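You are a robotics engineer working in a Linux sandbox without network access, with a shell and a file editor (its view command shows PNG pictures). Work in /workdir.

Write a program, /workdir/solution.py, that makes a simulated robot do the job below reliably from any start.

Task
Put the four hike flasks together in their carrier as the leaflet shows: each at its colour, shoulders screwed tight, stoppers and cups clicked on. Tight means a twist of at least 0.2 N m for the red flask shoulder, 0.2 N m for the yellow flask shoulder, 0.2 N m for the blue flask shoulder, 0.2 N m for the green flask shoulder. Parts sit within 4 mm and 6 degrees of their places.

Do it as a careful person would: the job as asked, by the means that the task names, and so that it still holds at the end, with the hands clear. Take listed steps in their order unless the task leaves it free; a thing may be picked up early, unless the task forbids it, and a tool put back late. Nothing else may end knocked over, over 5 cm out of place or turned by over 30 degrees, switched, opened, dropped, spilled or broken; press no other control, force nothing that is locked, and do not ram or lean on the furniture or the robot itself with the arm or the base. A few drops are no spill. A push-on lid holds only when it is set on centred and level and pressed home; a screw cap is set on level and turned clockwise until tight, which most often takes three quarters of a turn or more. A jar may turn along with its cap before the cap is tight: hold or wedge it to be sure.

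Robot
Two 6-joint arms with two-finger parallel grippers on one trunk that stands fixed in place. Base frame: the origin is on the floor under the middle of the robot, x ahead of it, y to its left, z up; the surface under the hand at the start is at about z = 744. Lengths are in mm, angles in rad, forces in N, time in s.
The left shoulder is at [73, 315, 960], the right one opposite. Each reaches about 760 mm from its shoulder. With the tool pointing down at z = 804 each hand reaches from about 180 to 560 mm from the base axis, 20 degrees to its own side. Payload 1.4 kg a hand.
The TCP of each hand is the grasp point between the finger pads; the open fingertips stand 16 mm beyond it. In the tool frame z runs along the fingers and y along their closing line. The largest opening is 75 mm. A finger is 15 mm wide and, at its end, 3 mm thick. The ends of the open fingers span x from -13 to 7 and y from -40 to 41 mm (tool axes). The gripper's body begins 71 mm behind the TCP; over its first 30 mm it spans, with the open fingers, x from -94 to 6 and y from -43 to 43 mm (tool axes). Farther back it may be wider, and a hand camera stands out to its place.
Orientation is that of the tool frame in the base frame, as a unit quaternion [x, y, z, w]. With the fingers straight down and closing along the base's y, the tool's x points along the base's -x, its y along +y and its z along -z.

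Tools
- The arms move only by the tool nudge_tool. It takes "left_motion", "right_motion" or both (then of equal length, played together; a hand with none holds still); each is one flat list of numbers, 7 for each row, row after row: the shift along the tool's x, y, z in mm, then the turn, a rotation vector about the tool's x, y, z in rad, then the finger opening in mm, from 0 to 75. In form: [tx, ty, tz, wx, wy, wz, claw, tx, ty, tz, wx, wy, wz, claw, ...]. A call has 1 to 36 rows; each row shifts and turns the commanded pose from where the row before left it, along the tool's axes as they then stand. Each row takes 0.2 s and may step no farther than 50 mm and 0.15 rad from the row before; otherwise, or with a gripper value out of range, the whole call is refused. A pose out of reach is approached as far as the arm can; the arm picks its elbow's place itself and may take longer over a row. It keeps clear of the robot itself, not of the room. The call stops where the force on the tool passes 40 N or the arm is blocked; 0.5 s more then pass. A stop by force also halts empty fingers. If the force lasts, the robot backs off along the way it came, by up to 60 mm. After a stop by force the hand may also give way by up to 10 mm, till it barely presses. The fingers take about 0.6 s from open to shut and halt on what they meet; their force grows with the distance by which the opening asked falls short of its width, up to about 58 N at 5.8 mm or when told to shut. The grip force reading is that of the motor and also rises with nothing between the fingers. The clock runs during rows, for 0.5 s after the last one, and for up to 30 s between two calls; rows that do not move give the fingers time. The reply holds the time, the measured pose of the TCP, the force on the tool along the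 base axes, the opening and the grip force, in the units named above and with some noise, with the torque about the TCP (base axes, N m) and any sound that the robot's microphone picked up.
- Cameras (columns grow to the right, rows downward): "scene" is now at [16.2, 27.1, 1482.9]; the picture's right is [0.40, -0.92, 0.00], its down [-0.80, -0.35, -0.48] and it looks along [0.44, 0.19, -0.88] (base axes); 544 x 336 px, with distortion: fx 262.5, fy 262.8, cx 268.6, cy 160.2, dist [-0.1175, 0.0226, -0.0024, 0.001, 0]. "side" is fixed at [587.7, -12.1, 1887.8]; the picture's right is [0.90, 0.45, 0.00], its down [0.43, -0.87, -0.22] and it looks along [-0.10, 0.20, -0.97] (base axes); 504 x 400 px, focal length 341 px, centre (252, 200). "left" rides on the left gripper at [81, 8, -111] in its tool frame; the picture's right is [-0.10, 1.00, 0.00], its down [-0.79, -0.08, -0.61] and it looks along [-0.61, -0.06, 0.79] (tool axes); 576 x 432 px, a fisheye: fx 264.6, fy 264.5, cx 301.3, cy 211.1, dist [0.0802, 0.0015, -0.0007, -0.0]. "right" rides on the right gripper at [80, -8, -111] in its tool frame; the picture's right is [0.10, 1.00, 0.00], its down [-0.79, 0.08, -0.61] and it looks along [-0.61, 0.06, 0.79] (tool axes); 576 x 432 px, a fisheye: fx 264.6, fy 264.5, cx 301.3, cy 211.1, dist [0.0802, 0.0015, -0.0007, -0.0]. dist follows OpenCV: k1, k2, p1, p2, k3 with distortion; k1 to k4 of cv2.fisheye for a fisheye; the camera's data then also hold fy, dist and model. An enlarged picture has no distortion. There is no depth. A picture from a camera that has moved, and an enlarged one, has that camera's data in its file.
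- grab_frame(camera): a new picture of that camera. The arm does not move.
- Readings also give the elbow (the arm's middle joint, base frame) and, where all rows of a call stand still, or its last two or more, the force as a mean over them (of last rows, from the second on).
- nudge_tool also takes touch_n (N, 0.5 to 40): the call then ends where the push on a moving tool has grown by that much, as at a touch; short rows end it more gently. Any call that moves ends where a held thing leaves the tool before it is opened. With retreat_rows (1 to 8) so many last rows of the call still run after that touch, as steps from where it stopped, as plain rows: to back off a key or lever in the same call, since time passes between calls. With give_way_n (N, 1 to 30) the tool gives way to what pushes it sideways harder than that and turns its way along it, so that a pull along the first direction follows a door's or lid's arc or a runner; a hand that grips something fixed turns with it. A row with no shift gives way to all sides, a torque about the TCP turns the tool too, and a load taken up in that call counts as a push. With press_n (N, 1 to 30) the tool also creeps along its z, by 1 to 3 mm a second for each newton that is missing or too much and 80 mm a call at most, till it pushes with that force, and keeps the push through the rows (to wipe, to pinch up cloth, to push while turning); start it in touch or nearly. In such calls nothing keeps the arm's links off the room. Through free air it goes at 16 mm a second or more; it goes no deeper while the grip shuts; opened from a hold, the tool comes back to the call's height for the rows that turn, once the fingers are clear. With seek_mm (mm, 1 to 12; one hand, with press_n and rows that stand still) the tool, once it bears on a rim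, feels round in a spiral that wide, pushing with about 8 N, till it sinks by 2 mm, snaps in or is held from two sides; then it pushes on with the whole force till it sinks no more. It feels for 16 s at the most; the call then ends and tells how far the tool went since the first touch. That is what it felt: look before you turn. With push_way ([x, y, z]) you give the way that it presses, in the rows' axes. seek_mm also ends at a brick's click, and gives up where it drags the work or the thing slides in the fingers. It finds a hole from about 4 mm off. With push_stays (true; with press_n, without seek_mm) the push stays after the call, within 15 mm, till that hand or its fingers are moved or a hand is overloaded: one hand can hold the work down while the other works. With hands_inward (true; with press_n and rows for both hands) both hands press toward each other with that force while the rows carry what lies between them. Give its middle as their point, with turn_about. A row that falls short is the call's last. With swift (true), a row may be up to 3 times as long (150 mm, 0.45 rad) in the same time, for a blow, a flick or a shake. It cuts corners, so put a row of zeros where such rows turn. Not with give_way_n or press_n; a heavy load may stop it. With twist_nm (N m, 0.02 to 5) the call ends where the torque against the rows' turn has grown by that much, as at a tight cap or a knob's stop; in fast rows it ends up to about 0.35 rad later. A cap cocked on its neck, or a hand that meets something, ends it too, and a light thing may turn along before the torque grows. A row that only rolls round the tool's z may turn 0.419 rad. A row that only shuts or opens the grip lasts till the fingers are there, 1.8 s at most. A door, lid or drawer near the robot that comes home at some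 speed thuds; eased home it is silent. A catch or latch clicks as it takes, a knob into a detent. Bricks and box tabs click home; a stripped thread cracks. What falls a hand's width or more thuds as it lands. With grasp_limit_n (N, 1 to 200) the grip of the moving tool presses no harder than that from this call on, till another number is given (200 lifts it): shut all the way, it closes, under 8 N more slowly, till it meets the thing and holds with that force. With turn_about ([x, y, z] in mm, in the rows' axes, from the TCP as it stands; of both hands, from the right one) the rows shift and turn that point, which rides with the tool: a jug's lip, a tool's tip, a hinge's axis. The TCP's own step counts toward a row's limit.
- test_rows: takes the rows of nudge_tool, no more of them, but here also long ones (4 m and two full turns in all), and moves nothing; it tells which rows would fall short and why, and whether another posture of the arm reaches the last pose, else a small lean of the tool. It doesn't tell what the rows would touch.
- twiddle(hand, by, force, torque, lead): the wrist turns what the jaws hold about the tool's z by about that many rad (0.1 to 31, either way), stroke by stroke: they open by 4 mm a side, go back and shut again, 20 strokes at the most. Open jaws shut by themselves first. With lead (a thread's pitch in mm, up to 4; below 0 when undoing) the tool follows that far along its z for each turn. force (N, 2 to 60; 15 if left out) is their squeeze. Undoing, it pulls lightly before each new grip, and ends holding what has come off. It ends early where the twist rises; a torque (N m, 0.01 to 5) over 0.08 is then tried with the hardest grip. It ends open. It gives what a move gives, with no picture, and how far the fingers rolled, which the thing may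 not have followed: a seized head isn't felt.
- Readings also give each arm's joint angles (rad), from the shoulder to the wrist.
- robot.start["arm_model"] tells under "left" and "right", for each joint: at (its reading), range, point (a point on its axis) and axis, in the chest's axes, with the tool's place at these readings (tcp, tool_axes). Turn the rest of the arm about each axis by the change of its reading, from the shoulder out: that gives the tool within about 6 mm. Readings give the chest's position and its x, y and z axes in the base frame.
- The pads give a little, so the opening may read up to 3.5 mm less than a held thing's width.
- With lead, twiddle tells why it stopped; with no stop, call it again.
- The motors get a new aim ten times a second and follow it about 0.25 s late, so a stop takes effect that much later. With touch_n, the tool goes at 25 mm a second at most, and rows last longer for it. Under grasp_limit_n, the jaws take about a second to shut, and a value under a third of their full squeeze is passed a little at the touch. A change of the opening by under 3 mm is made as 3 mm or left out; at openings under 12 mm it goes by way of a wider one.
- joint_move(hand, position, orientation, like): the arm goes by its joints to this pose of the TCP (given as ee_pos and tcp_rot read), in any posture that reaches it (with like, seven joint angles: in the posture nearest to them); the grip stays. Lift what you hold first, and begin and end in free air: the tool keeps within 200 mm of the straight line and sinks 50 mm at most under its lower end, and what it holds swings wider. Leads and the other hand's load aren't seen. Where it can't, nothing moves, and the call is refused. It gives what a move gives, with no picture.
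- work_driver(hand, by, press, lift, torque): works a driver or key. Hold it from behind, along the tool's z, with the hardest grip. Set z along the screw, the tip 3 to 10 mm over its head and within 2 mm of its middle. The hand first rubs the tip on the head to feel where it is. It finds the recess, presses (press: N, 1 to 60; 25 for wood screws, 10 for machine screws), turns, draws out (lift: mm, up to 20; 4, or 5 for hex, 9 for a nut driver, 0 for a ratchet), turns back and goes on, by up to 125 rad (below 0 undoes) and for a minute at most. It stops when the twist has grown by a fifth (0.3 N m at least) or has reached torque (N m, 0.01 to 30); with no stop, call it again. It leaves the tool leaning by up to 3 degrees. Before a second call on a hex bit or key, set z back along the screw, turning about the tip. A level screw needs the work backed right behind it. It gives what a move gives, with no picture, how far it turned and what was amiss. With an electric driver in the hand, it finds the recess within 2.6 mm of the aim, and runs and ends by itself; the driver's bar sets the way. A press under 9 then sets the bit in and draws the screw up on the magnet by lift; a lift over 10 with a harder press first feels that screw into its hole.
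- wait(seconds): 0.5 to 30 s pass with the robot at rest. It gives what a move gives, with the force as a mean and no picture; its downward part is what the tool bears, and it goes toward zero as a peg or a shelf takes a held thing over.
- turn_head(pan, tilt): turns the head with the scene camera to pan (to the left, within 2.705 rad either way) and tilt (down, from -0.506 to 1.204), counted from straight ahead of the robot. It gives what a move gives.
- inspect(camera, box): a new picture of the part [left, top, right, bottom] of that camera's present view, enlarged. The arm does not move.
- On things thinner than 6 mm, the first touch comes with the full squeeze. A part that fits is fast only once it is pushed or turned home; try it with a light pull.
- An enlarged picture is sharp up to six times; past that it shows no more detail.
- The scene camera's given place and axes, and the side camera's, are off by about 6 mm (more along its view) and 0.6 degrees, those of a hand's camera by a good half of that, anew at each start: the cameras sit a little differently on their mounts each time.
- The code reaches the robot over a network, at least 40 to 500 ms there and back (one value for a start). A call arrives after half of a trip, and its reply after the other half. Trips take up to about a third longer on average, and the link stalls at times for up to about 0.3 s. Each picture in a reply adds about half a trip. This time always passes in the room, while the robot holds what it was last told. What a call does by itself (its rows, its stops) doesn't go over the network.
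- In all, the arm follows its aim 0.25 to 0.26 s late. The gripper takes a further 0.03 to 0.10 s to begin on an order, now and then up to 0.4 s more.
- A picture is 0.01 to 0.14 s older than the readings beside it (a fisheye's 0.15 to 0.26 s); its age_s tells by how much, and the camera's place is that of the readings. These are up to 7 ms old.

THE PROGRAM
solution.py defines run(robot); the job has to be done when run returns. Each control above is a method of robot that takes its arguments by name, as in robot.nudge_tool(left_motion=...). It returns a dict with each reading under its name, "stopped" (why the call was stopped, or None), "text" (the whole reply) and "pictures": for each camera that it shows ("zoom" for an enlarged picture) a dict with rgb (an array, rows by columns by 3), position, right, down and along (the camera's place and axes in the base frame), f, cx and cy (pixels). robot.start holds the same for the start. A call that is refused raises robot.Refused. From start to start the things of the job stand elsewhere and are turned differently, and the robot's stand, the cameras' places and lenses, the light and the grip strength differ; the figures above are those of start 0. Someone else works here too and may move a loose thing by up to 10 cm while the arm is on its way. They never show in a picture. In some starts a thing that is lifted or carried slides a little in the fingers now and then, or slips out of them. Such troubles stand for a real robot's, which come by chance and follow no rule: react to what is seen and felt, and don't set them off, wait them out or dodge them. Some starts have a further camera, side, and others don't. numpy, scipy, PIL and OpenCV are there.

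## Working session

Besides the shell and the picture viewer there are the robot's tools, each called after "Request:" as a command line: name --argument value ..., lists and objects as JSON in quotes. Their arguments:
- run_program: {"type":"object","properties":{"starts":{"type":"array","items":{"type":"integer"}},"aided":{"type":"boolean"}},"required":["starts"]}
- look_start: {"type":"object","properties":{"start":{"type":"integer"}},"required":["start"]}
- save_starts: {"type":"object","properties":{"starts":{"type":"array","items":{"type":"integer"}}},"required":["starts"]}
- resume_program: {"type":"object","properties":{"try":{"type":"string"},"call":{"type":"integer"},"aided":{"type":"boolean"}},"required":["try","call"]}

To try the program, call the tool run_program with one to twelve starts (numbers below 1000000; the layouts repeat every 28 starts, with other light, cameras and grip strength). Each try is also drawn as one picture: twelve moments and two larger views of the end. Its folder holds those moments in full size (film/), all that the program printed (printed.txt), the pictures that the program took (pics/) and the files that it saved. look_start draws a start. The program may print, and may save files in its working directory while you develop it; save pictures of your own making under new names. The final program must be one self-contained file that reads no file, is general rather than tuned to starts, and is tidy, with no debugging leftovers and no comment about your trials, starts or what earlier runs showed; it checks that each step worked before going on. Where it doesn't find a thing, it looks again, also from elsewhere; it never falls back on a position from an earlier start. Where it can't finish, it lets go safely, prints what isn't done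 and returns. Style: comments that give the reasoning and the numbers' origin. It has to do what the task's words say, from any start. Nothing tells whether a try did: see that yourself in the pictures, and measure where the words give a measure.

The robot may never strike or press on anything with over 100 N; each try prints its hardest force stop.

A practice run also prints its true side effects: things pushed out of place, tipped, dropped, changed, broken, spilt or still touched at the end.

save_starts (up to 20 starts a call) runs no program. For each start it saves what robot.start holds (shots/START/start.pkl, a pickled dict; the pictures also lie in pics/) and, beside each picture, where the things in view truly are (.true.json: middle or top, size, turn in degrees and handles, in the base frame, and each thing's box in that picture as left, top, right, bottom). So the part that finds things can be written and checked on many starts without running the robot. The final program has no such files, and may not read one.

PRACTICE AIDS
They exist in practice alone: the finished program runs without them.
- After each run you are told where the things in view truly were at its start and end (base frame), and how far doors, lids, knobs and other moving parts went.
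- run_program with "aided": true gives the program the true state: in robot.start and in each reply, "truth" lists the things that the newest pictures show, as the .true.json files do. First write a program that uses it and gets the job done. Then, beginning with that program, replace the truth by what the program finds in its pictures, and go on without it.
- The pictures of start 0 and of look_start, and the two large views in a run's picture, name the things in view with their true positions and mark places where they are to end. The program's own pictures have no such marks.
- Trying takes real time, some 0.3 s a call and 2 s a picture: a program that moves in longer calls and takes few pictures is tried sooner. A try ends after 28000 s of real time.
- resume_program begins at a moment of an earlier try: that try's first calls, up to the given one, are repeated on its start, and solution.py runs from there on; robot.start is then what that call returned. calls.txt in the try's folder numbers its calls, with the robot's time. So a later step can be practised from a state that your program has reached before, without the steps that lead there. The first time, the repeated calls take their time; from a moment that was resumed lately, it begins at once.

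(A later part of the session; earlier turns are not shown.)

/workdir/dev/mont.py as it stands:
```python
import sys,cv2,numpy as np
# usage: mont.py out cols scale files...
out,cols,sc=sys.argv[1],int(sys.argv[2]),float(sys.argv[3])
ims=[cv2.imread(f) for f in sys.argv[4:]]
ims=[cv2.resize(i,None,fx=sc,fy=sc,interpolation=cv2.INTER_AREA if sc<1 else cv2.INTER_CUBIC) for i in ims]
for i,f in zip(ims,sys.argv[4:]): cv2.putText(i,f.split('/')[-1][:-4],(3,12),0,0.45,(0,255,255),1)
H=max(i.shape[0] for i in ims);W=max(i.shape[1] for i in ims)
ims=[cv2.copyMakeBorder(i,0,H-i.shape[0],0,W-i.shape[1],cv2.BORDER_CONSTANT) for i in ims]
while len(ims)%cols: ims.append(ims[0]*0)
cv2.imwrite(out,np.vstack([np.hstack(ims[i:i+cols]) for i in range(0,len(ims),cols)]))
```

```bash
cd /workdir; grep -E "MOVE|Mishap|TEXT|push|inserted| F |lined|closed" runs/060_start24/log.txt | cut -c1-190
```

```text
51/1989 MOVE stopper -> green right tilt 0.4 cost 1.3 real 1804
63/2023   closed 31.0 pad in part [ 0.4  0.3 27.4] stopper est[346.  82. 755.]  tilt 0.1
73/2042   lined stopper 
76/2058   push 4 [3.  0.5] 
76/2058   inserted [3.  0.5] 
77/2062   push 12 [ 3.4 -1.3] 
77/2062    F [0.4, 0.2, 9.3] [0.03, 0.04, 0.02] w 31.0 [([502.0, -91.0, 809.0], 1), ([501.0, -91.0, 825.0], 1)]
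79/2066   push 19 [ 3.5 -2.5] 
79/2066    F [-0.5, -0.3, 12.7] [-0.08, 0.08, -0.05] w 31.0 [([502.0, -91.0, 809.0], 0), ([501.0, -91.0, 824.0], 0)]
80/2070   push 25 [ 3.1 -2.5] 
80/2070    F [1.9, 0.9, 14.6] [-0.05, 0.08, -0.03] w 31.0 [([502.0, -91.0, 809.0], 0), ([501.0, -91.0, 824.0], 0)]
81/2074   push 30 [ 3.2 -2.8] 
81/2074    F [2.0, 0.4, 14.9] [0.06, 0.1, 0.01] w 31.0 [([501.0, -91.0, 809.0], 0), ([501.0, -91.0, 824.0], 0)]
82/2079   push 34 [ 2.9 -3. ] 
82/2079    F [-1.0, -1.9, 12.9] [0.06, 0.02, 0.01] w 31.0 [([501.0, -91.0, 809.0], 0), ([501.0, -92.0, 824.0], 0)]
86/2085 Mishap: the stopper did not click.
100/2096 MOVE stopper -> green right tilt 0.5 cost 1.3 real 1951
109/2121   closed 30.8 pad in part [-1.4 -0.5 25.4] stopper est[496. -93. 899.]  tilt 0.1
110/2125   push 12 [ 2.9 -2.6] 
110/2125    F [0.2, 0.1, 9.7] [0.01, -0.06, 0.02] w 30.8 [([502.0, -91.0, 809.0], 0), ([501.0, -91.0, 824.0], 0)]
112/2129   TEXT nudge_tool ['heard: snap']
112/2129   push 19 [ 4.7 -4.8] 
112/2129    F [-0.1, 0.5, 14.3] [0.05, -0.04, 0.0] w 30.8 [([501.0, -91.0, 809.0], 0), ([501.0, -91.0, 824.0], 0)]
116/2135 MOVE stopper -> blue left tilt 0.5 cost 1.9 real 1994
126/2164   closed 30.6 pad in part [-0.4  0.4 26.2] stopper est[438. 243. 755.] err[-4.  -1.4  0.8] tilt 0.1/0
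136/2182   lined stopper TRUE rel well [ -1.   -1.  167.9] tilt 1
139/2198   push 4 [2.7 1. ] TRUE rel well [ -2.    1.  138.9] tilt 1
139/2198   inserted [2.7 1. ] TRUE rel well [ -2.    1.  138.9] tilt 1
140/2202   TEXT nudge_tool ['heard: snap']
140/2202   push 12 [ 2.7 -2.5] TRUE rel well [ -1.    0.  136.9] tilt 1
140/2202    F [3.4, -2.2, 11.3] [-0.14, 0.05, -0.03] w 30.6 [([508.0, -11.0, 809.0], 0), ([507.0, -11.0, 824.0], 0), ([508.0, -11.0, 880.0], 0)]
145/2208 MOVE stopper -> yellow left tilt 0.5 cost 1.9 real 2084
153/2226   closed 30.8 pad in part [-0.5 -0.2 26.4] stopper est[390. -92. 754.]  tilt 0.1
163/2246   lined stopper 
166/2261   push 4 [4.7 1.3] 
166/2261   inserted [4.7 1.3] 
167/2265   push 12 [ 5.5 -0.7] 
167/2265    F [3.9, -1.4, 10.7] [-0.07, 0.17, -0.02] w 30.8 [([513.0, 69.0, 809.0], 1), ([512.0, 69.0, 825.0], 1), ([512.0, 69.0, 880.0], 1)]
169/2269   push 19 [ 7.  -2.4] 
169/2269    F [-4.2, 2.9, 10.2] [-0.2, 0.07, -0.06] w 30.8 [([513.0, 69.0, 809.0], 0), ([512.0, 69.0, 825.0], 1), ([512.0, 69.0, 880.0], 1)]
170/2274   push 25 [ 5.9 -2.5] 
170/2274    F [2.1, -0.7, 14.3] [-0.04, 0.17, -0.03] w 30.8 [([513.0, 69.0, 809.0], 0), ([512.0, 69.0, 824.0], 0), ([512.0, 69.0, 879.0], 0)]
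171/2278   push 30 [ 6.3 -2.8] 
171/2278    F [-0.4, 0.6, 12.5] [-0.09, 0.12, -0.01] w 30.8 [([512.0, 69.0, 809.0], 0), ([511.0, 69.0, 824.0], 0), ([512.0, 69.0, 880.0], 0)]
172/2283   TEXT nudge_tool ['heard: snap']
172/2283   push 34 [ 3.7 -4.1] 
172/2283    F [1.6, -1.0, 13.9] [-0.18, -0.14, 0.02] w 30.8 [([513.0, 69.0, 809.0], 0), ([513.0, 69.0, 824.0], 1), ([513.0, 69.0, 880.0], 0)]
177/2289 MOVE stopper -> red left tilt 0.5 cost 2.0 real 2226
186/2311   closed 30.6 pad in part [ 0.6 -0.  27.3] stopper est[401.  25. 755.] err[-7.6 -1.4  0.6] tilt 0.0/0
196/2329   lined stopper TRUE rel well [  1.   -1.  164.9] tilt 1
199/2345   push 4 [2.7 0.1] TRUE rel well [ -2.    0.  138.9] tilt 1
199/2345   inserted [2.7 0.1] TRUE rel well [ -2.    0.  138.9] tilt 1
200/2348   push 12 [ 4.2 -2.2] TRUE rel well [ -2.    0.  137.9] tilt 1
200/2348    F [0.6, -0.5, 9.7] [-0.09, 0.05, -0.04] w 30.6 [([519.0, 149.0, 809.0], 0), ([518.0, 149.0, 824.0], 0), ([519.0, 149.0, 880.0], 0)]
202/2353   TEXT nudge_tool ['heard: snap']
202/2353   push 19 [ 5.9 -4.3] TRUE rel well [ -1.    0.  136.9] tilt 1
202/2353    F [-1.9, 0.7, 13.0] [-0.08, 0.08, 0.01] w 30.6 [([518.0, 149.0, 809.0], 0), ([518.0, 149.0, 824.0], 0), ([518.0, 149.0, 880.0], 0)]
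```

```bash
cd /workdir; ls runs/060_start24/c0*; python dev/mont.py /tmp/m.png 3 0.7 $(ls runs/060_start24/c0*.jpg | head -6)
```

```text
runs/060_start24/c0077.jpg
runs/060_start24/c0082.jpg
runs/060_start24/c0110.jpg
runs/060_start24/c0140.jpg
runs/060_start24/c0167.jpg
runs/060_start24/c0172.jpg
runs/060_start24/c0200.jpg
```

View /tmp/m.png

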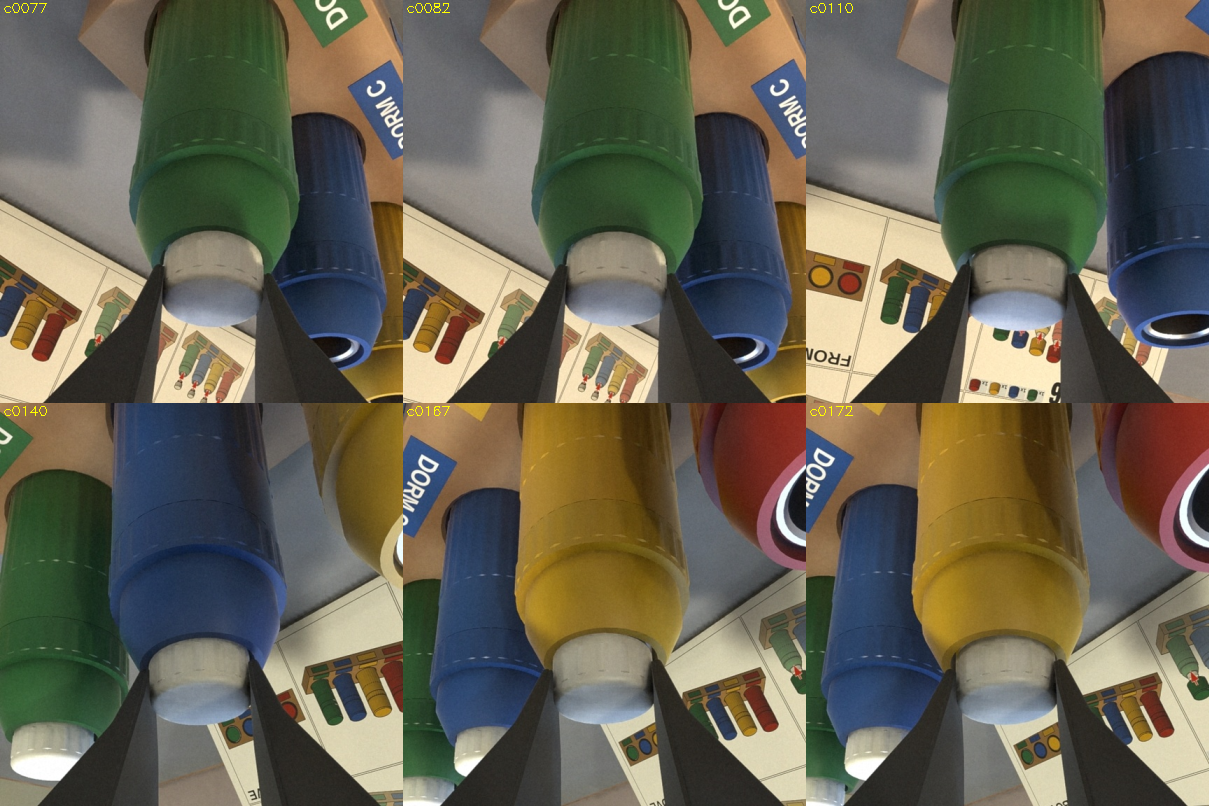

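```bash
cd /workdir; ls src dev; wc -l src/*.py; cat dev/build.sh; ls runs | tail -8
```

```text
dev:
a1.py
a2.py
a3.py
a4.py
a5.py
a6.py
build.sh
c1.py
cal.pkl
cal.py
cal2.py
collect.py
drp.sh
e1.py
e10.py
e2.py
e3.py
e4.py
e5.py
e6.py
e7.py
e8.py
e9.py
ed.py
exp2.py
exp_base.py
hooks.py
kin.py
kin0.py
l1.pkl
l10.pkl
l11.pkl
l12.pkl
l13.pkl
l2.pkl
l4.pkl
l5.pkl
l6.pkl
l7.pkl
l8.pkl
l9.pkl
load.py
mis.sh
mont.py
p1.py
p2.py
par.sh
q14.py
q16.py
q22.py
q75.py
q76.py
s0.py
s1.py
s2.py
s3.py
s4.py
show.sh
st22.pkl
t1.py
t2.py
t3.py
t4.py
t5.py
vis0.py
w1.pkl
w10.pkl
w11.pkl
w12.pkl
w13.pkl
w2.pkl
w4.pkl
w5.pkl
w6.pkl
w7.pkl
w8.pkl
w9.pkl
x1.py
yaw.py

src:
a_geometry.py
b_shapes.py
c_vision.py
d_world.py
e_arm.py
f_plan.py
g_sight.py
h_job.py
   136 src/a_geometry.py
   202 src/b_shapes.py
   207 src/c_vision.py
   398 src/d_world.py
   205 src/e_arm.py
   267 src/f_plan.py
   235 src/g_sight.py
   446 src/h_job.py
  2096 total
#!/bin/bash
# build.sh N : dev build that aborts after N mishaps;  build.sh final
cd /workdir; cat src/*.py > solution.py
if [ "$1" != final ]; then cat dev/hooks.py >> solution.py; echo "MAXMIS=$1" >> solution.py; echo "$2" >> solution.py; fi
python -m py_compile solution.py && wc -l solution.py; rm -rf __pycache__
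057_start75
058_start24
058_start25
058_start26
058_start27
059_start24
059_start26
060_start24
```

```bash
cd /workdir; grep -n "def \|^class " src/*.py
```

```text
src/a_geometry.py:21:def unit(v):
src/a_geometry.py:26:def rotation(vector):
src/a_geometry.py:30:def rotation_vector(matrix):
src/a_geometry.py:34:def about(axis, angle):
src/a_geometry.py:44:def frame(turn=np.eye(3), place=(0, 0, 0)):
src/a_geometry.py:50:def inverse(pose):
src/a_geometry.py:54:def carry(pose, points):
src/a_geometry.py:58:def shifted(pose, by):
src/a_geometry.py:62:def twist(motion, pivot):
src/a_geometry.py:68:def twist_columns(axes, origins, pivot):
src/a_geometry.py:73:def bearing(vector):
src/a_geometry.py:90:def tool_pose(place, heading, tilt):
src/a_geometry.py:95:def forward(side, q):
src/a_geometry.py:111:def jacobian(side, q, pivot):
src/a_geometry.py:116:def backward(side, pose):
src/b_shapes.py:6:def circle(radius, height, angles):
src/b_shapes.py:12:class Turned:
src/b_shapes.py:18:    def __init__(self, profile, marks, top=None, leans=(90,)):
src/b_shapes.py:29:    def extent(self, way):
src/b_shapes.py:33:    def distance(self, points):
src/b_shapes.py:38:    def hides(self, points, eye):
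src/b_shapes.py:56:    def contour(self, eye, step):
src/b_shapes.py:79:    def patches(self, eye, colour):
src/b_shapes.py:91:class Faceted:
src/b_shapes.py:94:    def __init__(self, corners, lines=(), patches=None):
src/b_shapes.py:101:    def distance(self, points):
src/b_shapes.py:105:    def hides(self, points, eye):
src/b_shapes.py:111:    def contour(self, eye, step):
src/b_shapes.py:122:    def patches(self, eye, colour):
src/b_shapes.py:126:def box(*spans):
src/b_shapes.py:134:class Carrier(Faceted):
src/b_shapes.py:137:    def __init__(self):
src/b_shapes.py:138:        def loop(xs, first, second):
src/b_shapes.py:149:    def contour(self, eye, step):
src/b_shapes.py:159:def leaflet_board():
src/b_shapes.py:168:def finger(sign):
src/b_shapes.py:174:def gripper():
src/c_vision.py:8:def sample(image, pixels):
src/c_vision.py:13:def contrast(slopes, light):
src/c_vision.py:19:def stitch(tiles):
src/c_vision.py:35:def light_colour(rgb):
src/c_vision.py:42:class Picture:
src/c_vision.py:45:    def __init__(self, data, cast=None):
src/c_vision.py:53:    def smooth(self):
src/c_vision.py:57:    def slopes(self):
src/c_vision.py:60:    def pixels(self, points):
src/c_vision.py:74:    def inside(self, pixels, margin=3):
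src/c_vision.py:81:    def look_up(self, maps, layer, pixels):
src/c_vision.py:87:    def edge_maps(self, slack):
src/c_vision.py:109:    def colour_map(self, colour):
src/c_vision.py:127:    def edges_across(self, pixels, normals, reach):
src/c_vision.py:145:class Outline:
src/c_vision.py:148:    def __init__(self, picture, camera, shape, pose, blockers=(), spacing=5):
src/c_vision.py:166:    def may_hide(self, shape, pose):
src/c_vision.py:171:    def project(self, points):
src/c_vision.py:174:    def shown(self, points):
src/c_vision.py:182:    def place(self, points):
src/c_vision.py:188:    def edge_scores(self, motions, slack):
src/c_vision.py:194:    def colour_scores(self, motions, colour):
src/d_world.py:17:class Body:
src/d_world.py:20:    def __init__(self, world, entries=6):
src/d_world.py:24:    def attach(self, parent, pose, doubt, middle=np.zeros(3)):
src/d_world.py:31:    def rides_on(self, other):
src/d_world.py:34:    def doubt(self, more):
src/d_world.py:37:    def pose(self):
src/d_world.py:41:    def columns(self, pivot):
src/d_world.py:53:class Thing(Body):
src/d_world.py:56:    def __init__(self, world, kind, colour=None):
src/d_world.py:60:    def __str__(self):
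src/d_world.py:63:    def put(self, parent, pose, doubt):
src/d_world.py:66:    def loosen(self, shift):
src/d_world.py:70:    def middle(self):
src/d_world.py:73:    def spine(self, pose):
src/d_world.py:77:    def distance(self, points):
src/d_world.py:81:class Hand(Body):
src/d_world.py:85:    def __init__(self, world, side):
src/d_world.py:99:    def read(self, q, width):
src/d_world.py:109:    def error(self):
src/d_world.py:112:    def shift(self):
src/d_world.py:115:    def pose(self):
src/d_world.py:118:    def pose_at(self, q):
src/d_world.py:121:    def joints_for(self, pose):
src/d_world.py:127:    def columns(self, pivot):
src/d_world.py:133:    def solids(self):
src/d_world.py:140:class View:
src/d_world.py:143:    def __init__(self, picture, camera):
src/d_world.py:148:    def pose(self):
src/d_world.py:151:    def columns(self, pivot):
src/d_world.py:154:    def solids(self):
src/d_world.py:158:class World:
src/d_world.py:161:    def __init__(self):
src/d_world.py:172:    def new_entries(self, count):
src/d_world.py:177:    def reset(self, entries, doubt):
src/d_world.py:181:    def known(self):
src/d_world.py:184:    def blockers(self, camera, but):
src/d_world.py:191:    def match(self, picture, camera, thing, roam=True):
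src/d_world.py:194:    def room(self, points, but=None):
src/d_world.py:199:    def scan(self, picture, camera, thing, stances, cells):
src/d_world.py:224:    def search(self, picture, camera, things, stances, cells):
src/d_world.py:228:            def fitted(pose):
src/d_world.py:238:    def fit_views(self, part, views):
src/d_world.py:251:    def has_room(self, part):
src/d_world.py:259:    def judge(self, part, guesses, views, least):
src/d_world.py:280:def cells_around(place, radius):
src/d_world.py:285:class Match:
src/d_world.py:289:    def __init__(self, picture, camera, thing, blockers, roam):
src/d_world.py:303:    def relative(self, thing, pivot):
src/d_world.py:306:    def redraw(self):
src/d_world.py:323:    def move_to(self, motion):
src/d_world.py:328:    def capture(self):
src/d_world.py:348:    def company_scores(self, motions, slack):
src/d_world.py:358:    def fit(self):
src/d_world.py:390:    def blend(self):
src/d_world.py:393:    def accept(self):
src/e_arm.py:14:class Mishap(Exception):
src/e_arm.py:18:def step_between(pose, goal):
src/e_arm.py:24:def in_rows(step):
src/e_arm.py:28:class Arm:
src/e_arm.py:31:    def __init__(self, rig, hand):
src/e_arm.py:36:    def stuck(self, reason):
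src/e_arm.py:40:    def anchor(self):
src/e_arm.py:47:    def play(self, aims, **options):
src/e_arm.py:67:    def timed(self, path, speed):
src/e_arm.py:76:    def joints_for(self, pose):
src/e_arm.py:82:    def give(self, q):
src/e_arm.py:88:    def follow(self, path, speed=0.9, force=0):
src/e_arm.py:99:    def line(self, goal, speed=0.3):
src/e_arm.py:105:    def shake(self, goal, rows=0, strength=1.9, then=()):
src/e_arm.py:114:    def settle(self, pose, sideways, height):
src/e_arm.py:126:    def is_at(self, pose, sideways, height):
src/e_arm.py:130:    def push(self, force, strength=1.0):
src/e_arm.py:136:    def relax(self):
src/e_arm.py:141:    def fingers(self, opening):
src/e_arm.py:145:    def back_out(self):
src/e_arm.py:158:class Rig:
src/e_arm.py:161:    def __init__(self, robot):
src/e_arm.py:166:    def take(self, reply):
src/e_arm.py:174:    def call(self, control, **arguments):
src/e_arm.py:186:    def go(self, arm, goal):
src/e_arm.py:193:    def park(self, arm):
src/e_arm.py:198:    def travel(self, arm, pose):
src/f_plan.py:23:def opening_for(part):
src/f_plan.py:27:def grip_at(height, tilt):
src/f_plan.py:32:def pinched(tool, place):
src/f_plan.py:37:def holding(place, grip, like):
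src/f_plan.py:43:def stance(shape, heading, lean):
src/f_plan.py:49:def stances(shape, leans):
src/f_plan.py:54:def stands(place):
src/f_plan.py:58:def backed_off(tool, shape, place):
src/f_plan.py:65:def hand_balls(opening):
src/f_plan.py:76:class Room:
src/f_plan.py:79:    def __init__(self, hand, opening, but=()):
src/f_plan.py:95:    def gaps(self, postures):
src/f_plan.py:111:    def lift(self, tool):
src/f_plan.py:115:    def blindness(self, tools):
src/f_plan.py:121:    def costs(self, shape, place, grip, rise):
src/f_plan.py:145:    def route(self, start, goal):
src/f_plan.py:147:        def corners(q):
src/f_plan.py:153:        def length(a, b):
src/f_plan.py:156:        def leg(a, b):
src/f_plan.py:159:        def ends(q):
src/f_plan.py:162:        def cost(way, gaps):
src/f_plan.py:179:def nearness(gaps):
src/f_plan.py:184:def fastens(part, grip):
src/f_plan.py:189:def best_stroke(costs):
src/f_plan.py:201:class Planner:
src/f_plan.py:205:    def __init__(self, arms, part, flask):
src/f_plan.py:210:    def leaving(self, arm, grip, place, final):
src/f_plan.py:224:    def takings(self, place):
src/f_plan.py:241:    def best_move(self, takings):
src/f_plan.py:254:    def next_move(self, standing=(), lying=()):
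src/g_sight.py:19:def shows(matches, thing):
src/g_sight.py:24:class Sight:
src/g_sight.py:27:    def __init__(self, rig):
src/g_sight.py:33:    def picture(self, camera, part=None):
src/g_sight.py:38:    def review(self, picture, camera):
src/g_sight.py:53:    def look(self, arm):
src/g_sight.py:64:    def lookouts(self):
src/g_sight.py:76:    def tour(self):
src/g_sight.py:87:    def close_ups(self, place):
src/g_sight.py:98:    def overview(self, pan):
src/g_sight.py:118:    def search(self, picture, camera, things, cells):
src/g_sight.py:126:    def lost(self):
src/g_sight.py:131:    def search_landmarks(self, picture):
src/g_sight.py:142:    def candidates(self, part, view):
src/g_sight.py:155:    def examine(self, part, seats):
src/g_sight.py:168:    def search_fallen(self, part, seats, fresh, views):
src/g_sight.py:183:    def find_lost(self, seats, untouched=False):
src/g_sight.py:202:    def confirm_carrier(self, arm):
src/g_sight.py:212:    def confirm(self, arm, thing):
src/h_job.py:12:class Flask:
src/h_job.py:15:    def __init__(self, world, colour):
src/h_job.py:19:    def due(self):
src/h_job.py:23:    def place(self, height):
src/h_job.py:30:    def distance(self):
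src/h_job.py:34:    def miss(self, part):
src/h_job.py:39:    def height_of(self, part):
src/h_job.py:42:    def holder(self):
src/h_job.py:46:    def has_in_mouth(self, part):
src/h_job.py:51:    def loosen(self):
src/h_job.py:54:    def centre(self, part, height, doubt):
src/h_job.py:60:    def add(self, part):
src/h_job.py:65:class Job:
src/h_job.py:68:    def __init__(self, robot):
src/h_job.py:74:    def seats(self, part):
src/h_job.py:79:    def survey(self, _):
src/h_job.py:87:    def free_places(self, part, leans, count):
src/h_job.py:106:    def stops(self, part, may_lie):
src/h_job.py:111:    def holds(self, arm, part):
src/h_job.py:115:    def grip_on(self, arm, part):
src/h_job.py:119:    def take(self, move):
src/h_job.py:124:        def sighted():
src/h_job.py:140:    def close_on(self, arm, part):
src/h_job.py:152:    def measure_held(self, arm, part):
src/h_job.py:167:    def line_up(self, arm, part, place, like):
src/h_job.py:180:    def carry_to(self, arm, part, flask, place, final):
src/h_job.py:190:    def let_go(self, arm, part):
src/h_job.py:200:    def set_down(self, arm, part, flask, place):
src/h_job.py:211:    def insert(self, arm, part, flask):
src/h_job.py:218:        def tool_at(height):
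src/h_job.py:221:        def sinks(offset):
src/h_job.py:249:    def click_on(self, arm, part):
src/h_job.py:258:    def twist_on(self, arm, axis):
src/h_job.py:264:    def screw(self, arm, part, flask):
src/h_job.py:275:        def tool_at(heading):
src/h_job.py:278:        def swing(end, force):
src/h_job.py:284:        def take_again(heading):
src/h_job.py:294:        def tighten():
src/h_job.py:312:    def carry_out(self, move, flask):
src/h_job.py:345:    def put_away(self, arm, part):
src/h_job.py:353:    def recover(self):
src/h_job.py:366:    def attempt(self, action, tries):
src/h_job.py:378:    def easiest(self, pairs):
src/h_job.py:392:    def choose(self, pairs):
src/h_job.py:409:    def fit_one(self, kind, earlier):
src/h_job.py:424:    def stand_clear(self, _):
src/h_job.py:431:    def do(self):
src/h_job.py:440:def run(robot):
```

```bash
cd /workdir; cat src/h_job.py
```

```text
# ---------------------------------------------------------------------------- the job

IN_HAND = np.array([1.0, 0.4, 1.0, 0.006, 0.012, 0.006])  # doubt of a part just taken (tool axes)
SLIDE = np.array([4.0, 0.4, 4.0, 0.01, 0.1, 0.01])        # of one that has slid in the fingers
IN_FLASK = np.array([0.5, 0.5, 0.3, 0.003, 0.003, 0])     # and of one that sits in its flask
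TIGHT = 0.25     # N m: the 0.2 that are asked for, plus the scatter of the reading
THREAD = 13.0    # rad from setting a shoulder on till it begins to get tight, slip included
LIGHT_PUSH, HARD_PUSH = 8, 28  # N on a shoulder while it runs down, and to tighten it
SEATED = 2.5     # mm that a part may be off its seat: the 4 that are allowed, less the doubt


class Flask:
    """A well of the carrier, with the parts that are done in it."""

    def __init__(self, world, colour):
        self.carrier, self.colour, self.parts = world.carrier, colour, []
        self.turned, self.drags = 0.0, []  # its shoulder's light strokes: their sum and torques

    def due(self):
        """The kind of part that comes next."""
        return [*STEPS, None][len(self.parts)]

    def place(self, height):
        """An upright pose this far above the well's floor, on the case's axis if that is in."""
        point = carry(self.carrier.pose(), WELLS[self.colour] + height * UP)
        if self.parts:
            point[:2] = carry(self.parts[0].pose(), height * UP)[:2]
        return frame(place=point)

    def distance(self):
        """How far the well is from the left arm, before which the carrier stands."""
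        return np.linalg.norm(self.place(0)[:2, 3] - ARM_BASE["left"][:2])

    def miss(self, part):
        """How far the part's foot is beside its seat, and how far above it."""
        miss = part.pose()[:3, 3] - self.place(STEPS[part.kind].seat)[:3, 3]
        return np.linalg.norm(miss[:2]), miss[2]

    def height_of(self, part):
        return STEPS[part.kind].seat + self.miss(part)[1]

    def holder(self):
        """What the next part rides on. A case has some play in its well, and takes all along."""
        return self.parts[0] if self.parts else self.carrier

    def has_in_mouth(self, part):
        """Whether the part is set in or on, but not yet done."""
        return (bool(part.parent) and part.kind == self.due() and stands(part.pose())
                and self.miss(part)[0] < 10 and self.height_of(part) < STEPS[part.kind].rest + 8)

    def loosen(self):
        self.holder().loosen(1 if self.parts else 0)

    def centre(self, part, height, doubt):
        """The part is in the mouth, which centres it, at a height that is in doubt."""
        place = self.place(max(height, STEPS[part.kind].seat))
        part.put(self.holder(), place, IN_FLASK + (0, 0, doubt, 0, 0, 0))
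        self.loosen()

    def add(self, part):
        self.centre(part, STEPS[part.kind].seat, 0)
        self.parts.append(part)


class Job:
    """The steps of the work, each with its check."""

    def __init__(self, robot):
        self.rig = Rig(robot)
        self.world, self.sight = self.rig.world, Sight(self.rig)
        self.flasks = [Flask(self.world, colour) for colour in COLOURS]
        self.table_edges = None

    def seats(self, part):
        """Where the part would rest in each flask that is ready for one of its kind."""
        return [flask.place(STEPS[part.kind].rest) for flask in self.flasks
                if flask.due() == part.kind and not any(map(flask.has_in_mouth, self.world.parts))]

    def survey(self, _):
        self.sight.find_lost(self.seats, untouched=True)
        if not self.world.carrier.parent:
            raise Mishap("the carrier is not to be seen")
        # Between the things that stand on it, there is surely table.
        self.table_edges = ConvexHull([thing.pose()[:2, 3]
                                       for thing in self.world.known()]).equations

    def free_places(self, part, leans, count):
        """Poses for the part at so many points of the table: with much room around them, away
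        from the table's edges, and where both arms work well."""
        shape = part.shape
        spots = np.array(box(range(260, 560, 15), range(-250, 660, 15),
                             [self.world.table.pose()[2, 3]]))
        inside = -(spots[:, :2] @ self.table_edges[:, :2].T + self.table_edges[:, 2]).max(axis=1)
        room = np.minimum(self.world.room(spots + 10 * UP, part) - shape.radius, inside + 15)
        merit = np.minimum(room, 70) - 0.12 * np.linalg.norm(spots[:, :2] - (370, 30), axis=1)
        chosen, places = [], []
        for spot in spots[room > 15][np.argsort(-merit[room > 15])]:
            if len(chosen) < count and all(np.linalg.norm(spot - other) > 70 for other in chosen):
                poses = [shifted(stance(shape, *lean), spot) for lean in leans]
                poses = [pose for pose in poses
                         if self.world.room(part.spine(pose), part).min() > shape.radius + 12]
                chosen += [spot] * bool(poses)
                places += poses
        return places

    def stops(self, part, may_lie):
        """The places where the part may stand, and those where it may lie, on its way."""
        lying = box(HEADINGS[::6], part.shape.leans[:1]) if may_lie else []
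        return self.free_places(part, [(0, 0)], 8), self.free_places(part, lying, 6)

    def holds(self, arm, part):
        """All parts are at least half as wide as their widest place wherever they are held."""
        return arm.opening == 0 and part.shape.radius < arm.hand.width < 2 * part.shape.radius + 4

    def grip_on(self, arm, part):
        """How the hand holds the part, with the heading taken out."""
        return holding(np.eye(4), inverse(part.pose()) @ arm.hand.pose(), np.eye(4))

    def take(self, move):
        """Grip the part where it is."""
        arm, part, leeway = move.arm, move.part, STEPS[move.part.kind].leeway
        arm.opening = opening_for(part)

        def sighted():
            self.sight.confirm(arm, part)
            tool = holding(part.pose(), move.grip, move.tool)
            return shifted(tool, Room(arm.hand, arm.opening).lift(tool) * UP)

        leeway = leeway if stands(part.pose()) else 2
        self.rig.travel(arm, backed_off(move.tool, part.shape, part.pose()))
        tool = sighted()
        arm.settle(backed_off(tool, part.shape, part.pose()), 3, 3 * leeway + 3)
        arm.line(shifted(tool, 3 * UP))
        arm.settle(tool, 2, leeway)
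        tool = sighted()
        if not arm.is_at(tool, 2.5, leeway + 0.5):
            arm.settle(tool, 2, leeway)
        self.close_on(arm, part)

    def close_on(self, arm, part):
        hand = arm.hand
        own, point = inverse(hand.pose()) @ part.pose(), pinched(hand.pose(), part.pose())
        arm.fingers(0)
        if not self.holds(arm, part):
            self.sight.doubted.add(part)
            raise Mishap(f"the fingers closed to {hand.width} mm on the {part}")
        # The pads centre the part between them, and turn it parallel to them.
        turn = np.cross(own[:3, 2], unit(own[:3, 2] * (1, 0, 1)))
        own = twist(np.r_[0, -carry(own, point)[1], 0, turn], carry(own, point)) @ own
        part.attach(hand, hand.pose() @ own, IN_HAND, point)

    def measure_held(self, arm, part):
        """Look how the part sits in the fingers now, as it may have slid. Gives the grip."""
        picture, matches = self.sight.look(arm)
        if not self.holds(arm, part):
            raise Mishap(f"the {part} has left the fingers")
        unslid = self.world.covariance.copy()
        # However far a part slides along its axis, its sides still match: half of its outline.
        part.doubt(SLIDE if matches[part].score > 0.65 else 2.5 * SLIDE)
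        slid = self.world.match(picture, arm.hand.camera, part)
        if slid.good and slid.score > matches[part].score + 0.12:
            slid.accept()
        else:
            self.world.covariance = unslid
        return inverse(part.pose()) @ arm.hand.pose()

    def line_up(self, arm, part, place, like):
        """Bring the held part exactly to the place, which is a function as each look refines it."""
        for _ in range(4):
            grip = self.measure_held(arm, part)
            miss = part.pose()[:3, 3] - place()[:3, 3]
            if np.linalg.norm(miss[:2]) < 1.3 and abs(miss[2]) < 5:
                break
            tool = holding(place(), grip, like)
            if not arm.is_at(tool, 8, 8):
                arm.line(shifted(tool, 4 * UP))
            arm.settle(tool, 1.2, 4.5)
        return grip

    def carry_to(self, arm, part, flask, place, final):
        """Carry the held part to above the place. Gives the tool's pose for leaving it there."""
        step = STEPS[part.kind]
        cost, tool = Planner([arm], part, flask).leaving(arm, self.grip_on(arm, part), place, final)
        if cost == np.inf:
            raise Mishap(f"the {part} sits awkwardly in the fingers")
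        self.rig.travel(arm, shifted(tool, (ARRIVE + final * (step.mouth - step.seat)) * UP))
        part.doubt(IN_HAND * (1, 0, 1, 0, 1, 0))
        return tool

    def let_go(self, arm, part):
        """Open the fingers and draw them back, evenly on both sides of the part."""
        arm.fingers(opening_for(part))
        tool, pose = arm.hand.pose(), part.pose()
        aside = (carry(pose, pinched(tool, pose)) - tool[:3, 3]) @ tool[:3, 1]
        try:
            arm.line(backed_off(shifted(tool, aside * tool[:3, 1]), part.shape, pose))
        except Mishap:
            arm.back_out()

    def set_down(self, arm, part, flask, place):
        tool = self.carry_to(arm, part, flask, place, False)
        grip = self.line_up(arm, part, lambda: shifted(place, HOVER * UP), tool)
        arm.shake(arm.joints_for(holding(shifted(place, -5 * UP), grip, tool)) + arm.sag, 6)
        arm.relax()
        aside = (part.middle() - carry(place, part.shape.middle)) * (1, 1, 0)
        part.put(self.world.table, shifted(place, aside), FIXED)
        part.loosen(3)
        self.let_go(arm, part)
        self.sight.confirm(arm, part)

    def insert(self, arm, part, flask):
        """Lower the held part into or onto the flask, till it rests there."""
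        step = STEPS[part.kind]
        tool = self.carry_to(arm, part, flask, flask.place(step.seat), True)
        flask.loosen()
        self.sight.confirm_carrier(arm)

        def tool_at(height):
            return holding(flask.place(height), grip, tool)

        def sinks(offset):
            entered = step.mouth - 14
            arm.shake(arm.joints_for(shifted(tool_at(entered), offset)) + arm.sag, 10)
            if flask.height_of(part) > step.mouth - 6:  # a stretched arm has more friction
                arm.push(4, strength=1.9)
            if flask.height_of(part) < step.mouth - 6:
                if entered - step.rest > 20:
                    arm.line(tool_at(step.rest + 10), 0.2)
                arm.shake(arm.joints_for(tool_at(step.rest - 3)) + arm.sag, 8)
                arm.push(4, strength=1.5)
            return flask.height_of(part) < step.rest + 3 or "snap" in self.rig.heard

        # The camera is least sure along its view, so further tries go nearer and farther first.
        ahead, aside = np.cross(tool[:3, 1], UP), tool[:3, 1]
        for offset in (*np.outer((0, 3, -3, 6, -6), ahead), 2.5 * aside, -2.5 * aside):
            grip = self.line_up(arm, part,
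                                lambda: shifted(flask.place(step.mouth + HOVER), offset), tool)
            rests = False
            try:
                rests = sinks(offset)
            finally:
                if not rests:  # whatever comes next, the only way out is straight up
                    arm.relax()
                    arm.line(tool_at(step.mouth + HOVER))
            if rests:
                return
        raise Mishap(f"the {part} does not go into the {flask.colour} flask")

    def click_on(self, arm, part):
        """Press ever harder till the part snaps home. Push fits take up to about 25 N."""
        for force in (12, 19, 25, 30, 34):
            if "snap" in self.rig.heard:
                return
            arm.push(force)
        if "snap" not in self.rig.heard:
            raise Mishap(f"the {part} did not click")

    def twist_on(self, arm, axis):
        """The torque that resisted a clockwise turn about this upright axis as the last move
        ended. It is read at once, as the work creeps and so takes it off within a second."""
        reply, lever = self.rig.reply, (arm.hand.pose()[:3, 3] - axis) / 1000
        return reply[arm.side + "_torque"][2] + np.cross(lever, reply[arm.side + "_wrist_force"])[2]

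    def screw(self, arm, part, flask):
        """Turn the shoulder clockwise, stroke by stroke, till it is tight.

        For the last strokes, a hard push wedges the case on the floor of its well. That holds
        about 0.02 N m for each newton, and then slips, so the thread cannot be overdone. The
        arm's own friction is in the torque reading, too: the light strokes tell how much."""
        step = STEPS["shoulder"]
        grip = grip_at(step.grip, np.arctan2(-arm.hand.pose()[2, 0], -arm.hand.pose()[2, 2]))
        room = Room(arm.hand, OPEN, flask.parts)
        _, first, last = best_stroke(room.costs(part.shape, flask.place(step.seat), grip, HOVER))

        def tool_at(heading):
            return flask.place(flask.height_of(part)) @ frame(about(2, heading)) @ grip

        def swing(end, force):
            start = bearing(arm.hand.pose()[:3, 1] @ about(2, end + np.pi / 2)) + end
            arm.follow([arm.joints_for(tool_at(at)) for at in np.linspace(start, end, 13)[1:]],
                       force=force)
            return start - end

        def take_again(heading):
            arm.relax()
            flask.centre(part, flask.height_of(part), 1.5)
            arm.fingers(OPEN)
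            arm.anchor()
            swing(heading, 0)
            self.sight.look(arm)
            arm.settle(tool_at(heading), 2, step.leeway)
            self.close_on(arm, part)

        def tighten():
            take_again(min(first, last + 0.7))
            swing(last, HARD_PUSH)
            return self.twist_on(arm, part.middle()) - np.median(flask.drags)

        flask.turned += swing(last, LIGHT_PUSH)
        limit = max(flask.turned, THREAD) + 0.6 * THREAD
        while flask.turned < limit:
            take_again(first)
            flask.turned += swing(last, LIGHT_PUSH)
            if flask.turned < THREAD:
                flask.drags.append(self.twist_on(arm, part.middle()))
            # A stroke may end just as the thread takes up, so a second one has to bear it out.
            elif tighten() > TIGHT and (torque := tighten()) > TIGHT:
                print(f"The {part} is tightened with {torque:.2f} N m.")
                return
        raise Mishap(f"the {part} does not get tight")

    def carry_out(self, move, flask):
        """Make the move. If the part can be fastened with this grip, fasten it and check it."""
        arm, part = move.arm, move.part
        in_mouth = move.final and flask.has_in_mouth(part)
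        finishes = fastens(part, move.grip)
        self.take(move)
        if not in_mouth:
            self.rig.heard, flask.turned = "", 0.0
            arm.line(shifted(arm.hand.pose(), ARRIVE * UP))
            if not move.final:
                return self.set_down(arm, part, flask, move.place)
            self.insert(arm, part, flask)
        try:
            if part.kind == "shoulder" and finishes:
                self.screw(arm, part, flask)
            elif part.kind in ("stopper", "cup"):
                self.click_on(arm, part)
        finally:
            arm.relax()
            flask.centre(part, flask.height_of(part), 2)
            self.let_go(arm, part)
        match = self.sight.look(arm)[1][part]
        if match.gone:
            part.parent = None
        if match.gone or (finishes and flask.miss(part)[1] > SEATED):
            raise Mishap(f"the {part} does not sit right")
        if part.kind == "case" and part in self.sight.strays:  # either end would fit the well
            self.sight.examine(part, ())
            if part.parent and part.pose()[2, 2] < 0:
                raise Mishap(f"the {part} is upside down")
        if finishes:
            flask.add(part)

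    def put_away(self, arm, part):
        """Set the held part down where that is easiest, upright if it can be done."""
        flask, grip = self.flasks[0], self.grip_on(arm, part)
        planner = Planner([arm], part, flask)
        self.set_down(arm, part, flask, min(
            itertools.chain(*self.stops(part, True)),
            key=lambda place: planner.leaving(arm, grip, place, False)[0] - 20 * stands(place)))

    def recover(self):
        """Get both hands empty and clear after a mishap."""
        for arm in self.rig.arms:
            arm.hand.snags.append(arm.hand.pose())
            for part in self.world.parts:
                if part.parent is arm.hand and not self.holds(arm, part):
                    part.parent = None
                    self.rig.call("wait", seconds=5)  # till it has stopped rolling
                elif part.parent is arm.hand:
                    self.put_away(arm, part)
            if not arm.parked:
                arm.back_out()

    def attempt(self, action, tries):
        """Do something, and after a mishap clear the hands and do it anew. True once it is done."""
        for earlier in range(tries):
            try:
                if earlier:
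                    self.recover()
                action(earlier)
                return True
            except Mishap as mishap:
                print(f"Mishap: {mishap}.")
        return False

    def easiest(self, pairs):
        """The easiest move for these pairs of part and flask, and the flask that it is for."""
        best = Move(np.inf), None
        for detours, good_enough in ((False, 9), (True, 12)):
            for part, flask in pairs:
                move = Planner(self.rig.arms, part, flask).next_move(
                    *self.stops(part, not stands(part.pose())) if detours else ())
                best = min(best, (move, flask), key=lambda choice: choice[0].cost)
                if detours and best[0].cost < good_enough:
                    break
            if best[0].cost < good_enough:
                break
        return best

    def choose(self, pairs):
        """What is begun comes first, then what has fallen, as that may be in the way. Like parts
        go to the far wells first, so that the hand need not reach past filled neighbours. Beyond
        600 mm it is tilted too far for that, so there the same goes for all parts."""
        begun = [(part, flask) for part, flask in pairs if flask.has_in_mouth(part)]
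        farthest = max((flask for _, flask in pairs), key=Flask.distance)
        pairs = [(part, flask) for part, flask in pairs
                 if part.parent and (part.colour in COLOURS or flask is farthest)]
        fallen = [(part, flask) for part, flask in pairs if not stands(part.pose())]
        standing = [pair for pair in pairs if pair not in fallen]
        remote = [pair for pair in standing if pair[1] is farthest and farthest.distance() > 600]
        for group in (begun, fallen, remote, standing):
            move, flask = self.easiest(group)
            if move.cost < np.inf:
                return move, flask
        raise Mishap("none of the parts that are due can be found and reached")

    def fit_one(self, kind, earlier):
        """Give one more of the flasks that are ready for it its part of this kind."""
        done = [part for flask in self.flasks for part in flask.parts]
        pairs = [(part, flask) for part in self.world.parts for flask in self.flasks
                 if part.kind == kind == flask.due() and part not in done
                 and part.colour in (flask.colour, "grey")]
        if earlier:
            self.sight.find_lost(self.seats)
        for _ in range(6):
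            move, flask = self.choose(pairs)
            self.carry_out(move, flask)
            if move.part in flask.parts:
                return
        raise Mishap(f"setting down does not make any {kind} easier to take")

    def stand_clear(self, _):
        """Park the arms, and see that no flask has lost its top."""
        picture = self.sight.overview(HEAD_PANS[0])
        for flask in self.flasks:
            if flask.parts and self.world.match(picture, self.world.head, flask.parts[-1]).gone:
                flask.parts.pop()

    def do(self):
        if self.attempt(self.survey, 3):
            for kind, _ in box(STEPS, self.flasks):
                if not self.attempt(functools.partial(self.fit_one, kind), 7):
                    self.attempt(lambda _: self.recover(), 2)
                    break
        self.attempt(self.stand_clear, 3)


def run(robot):
    job = Job(robot)
    job.do()
    for flask in job.flasks:
        missing = list(STEPS)[len(flask.parts):]
        print(f"The {flask.colour} flask", "still lacks: " + ", ".join(missing) + "."
              if missing else "is done.")
```

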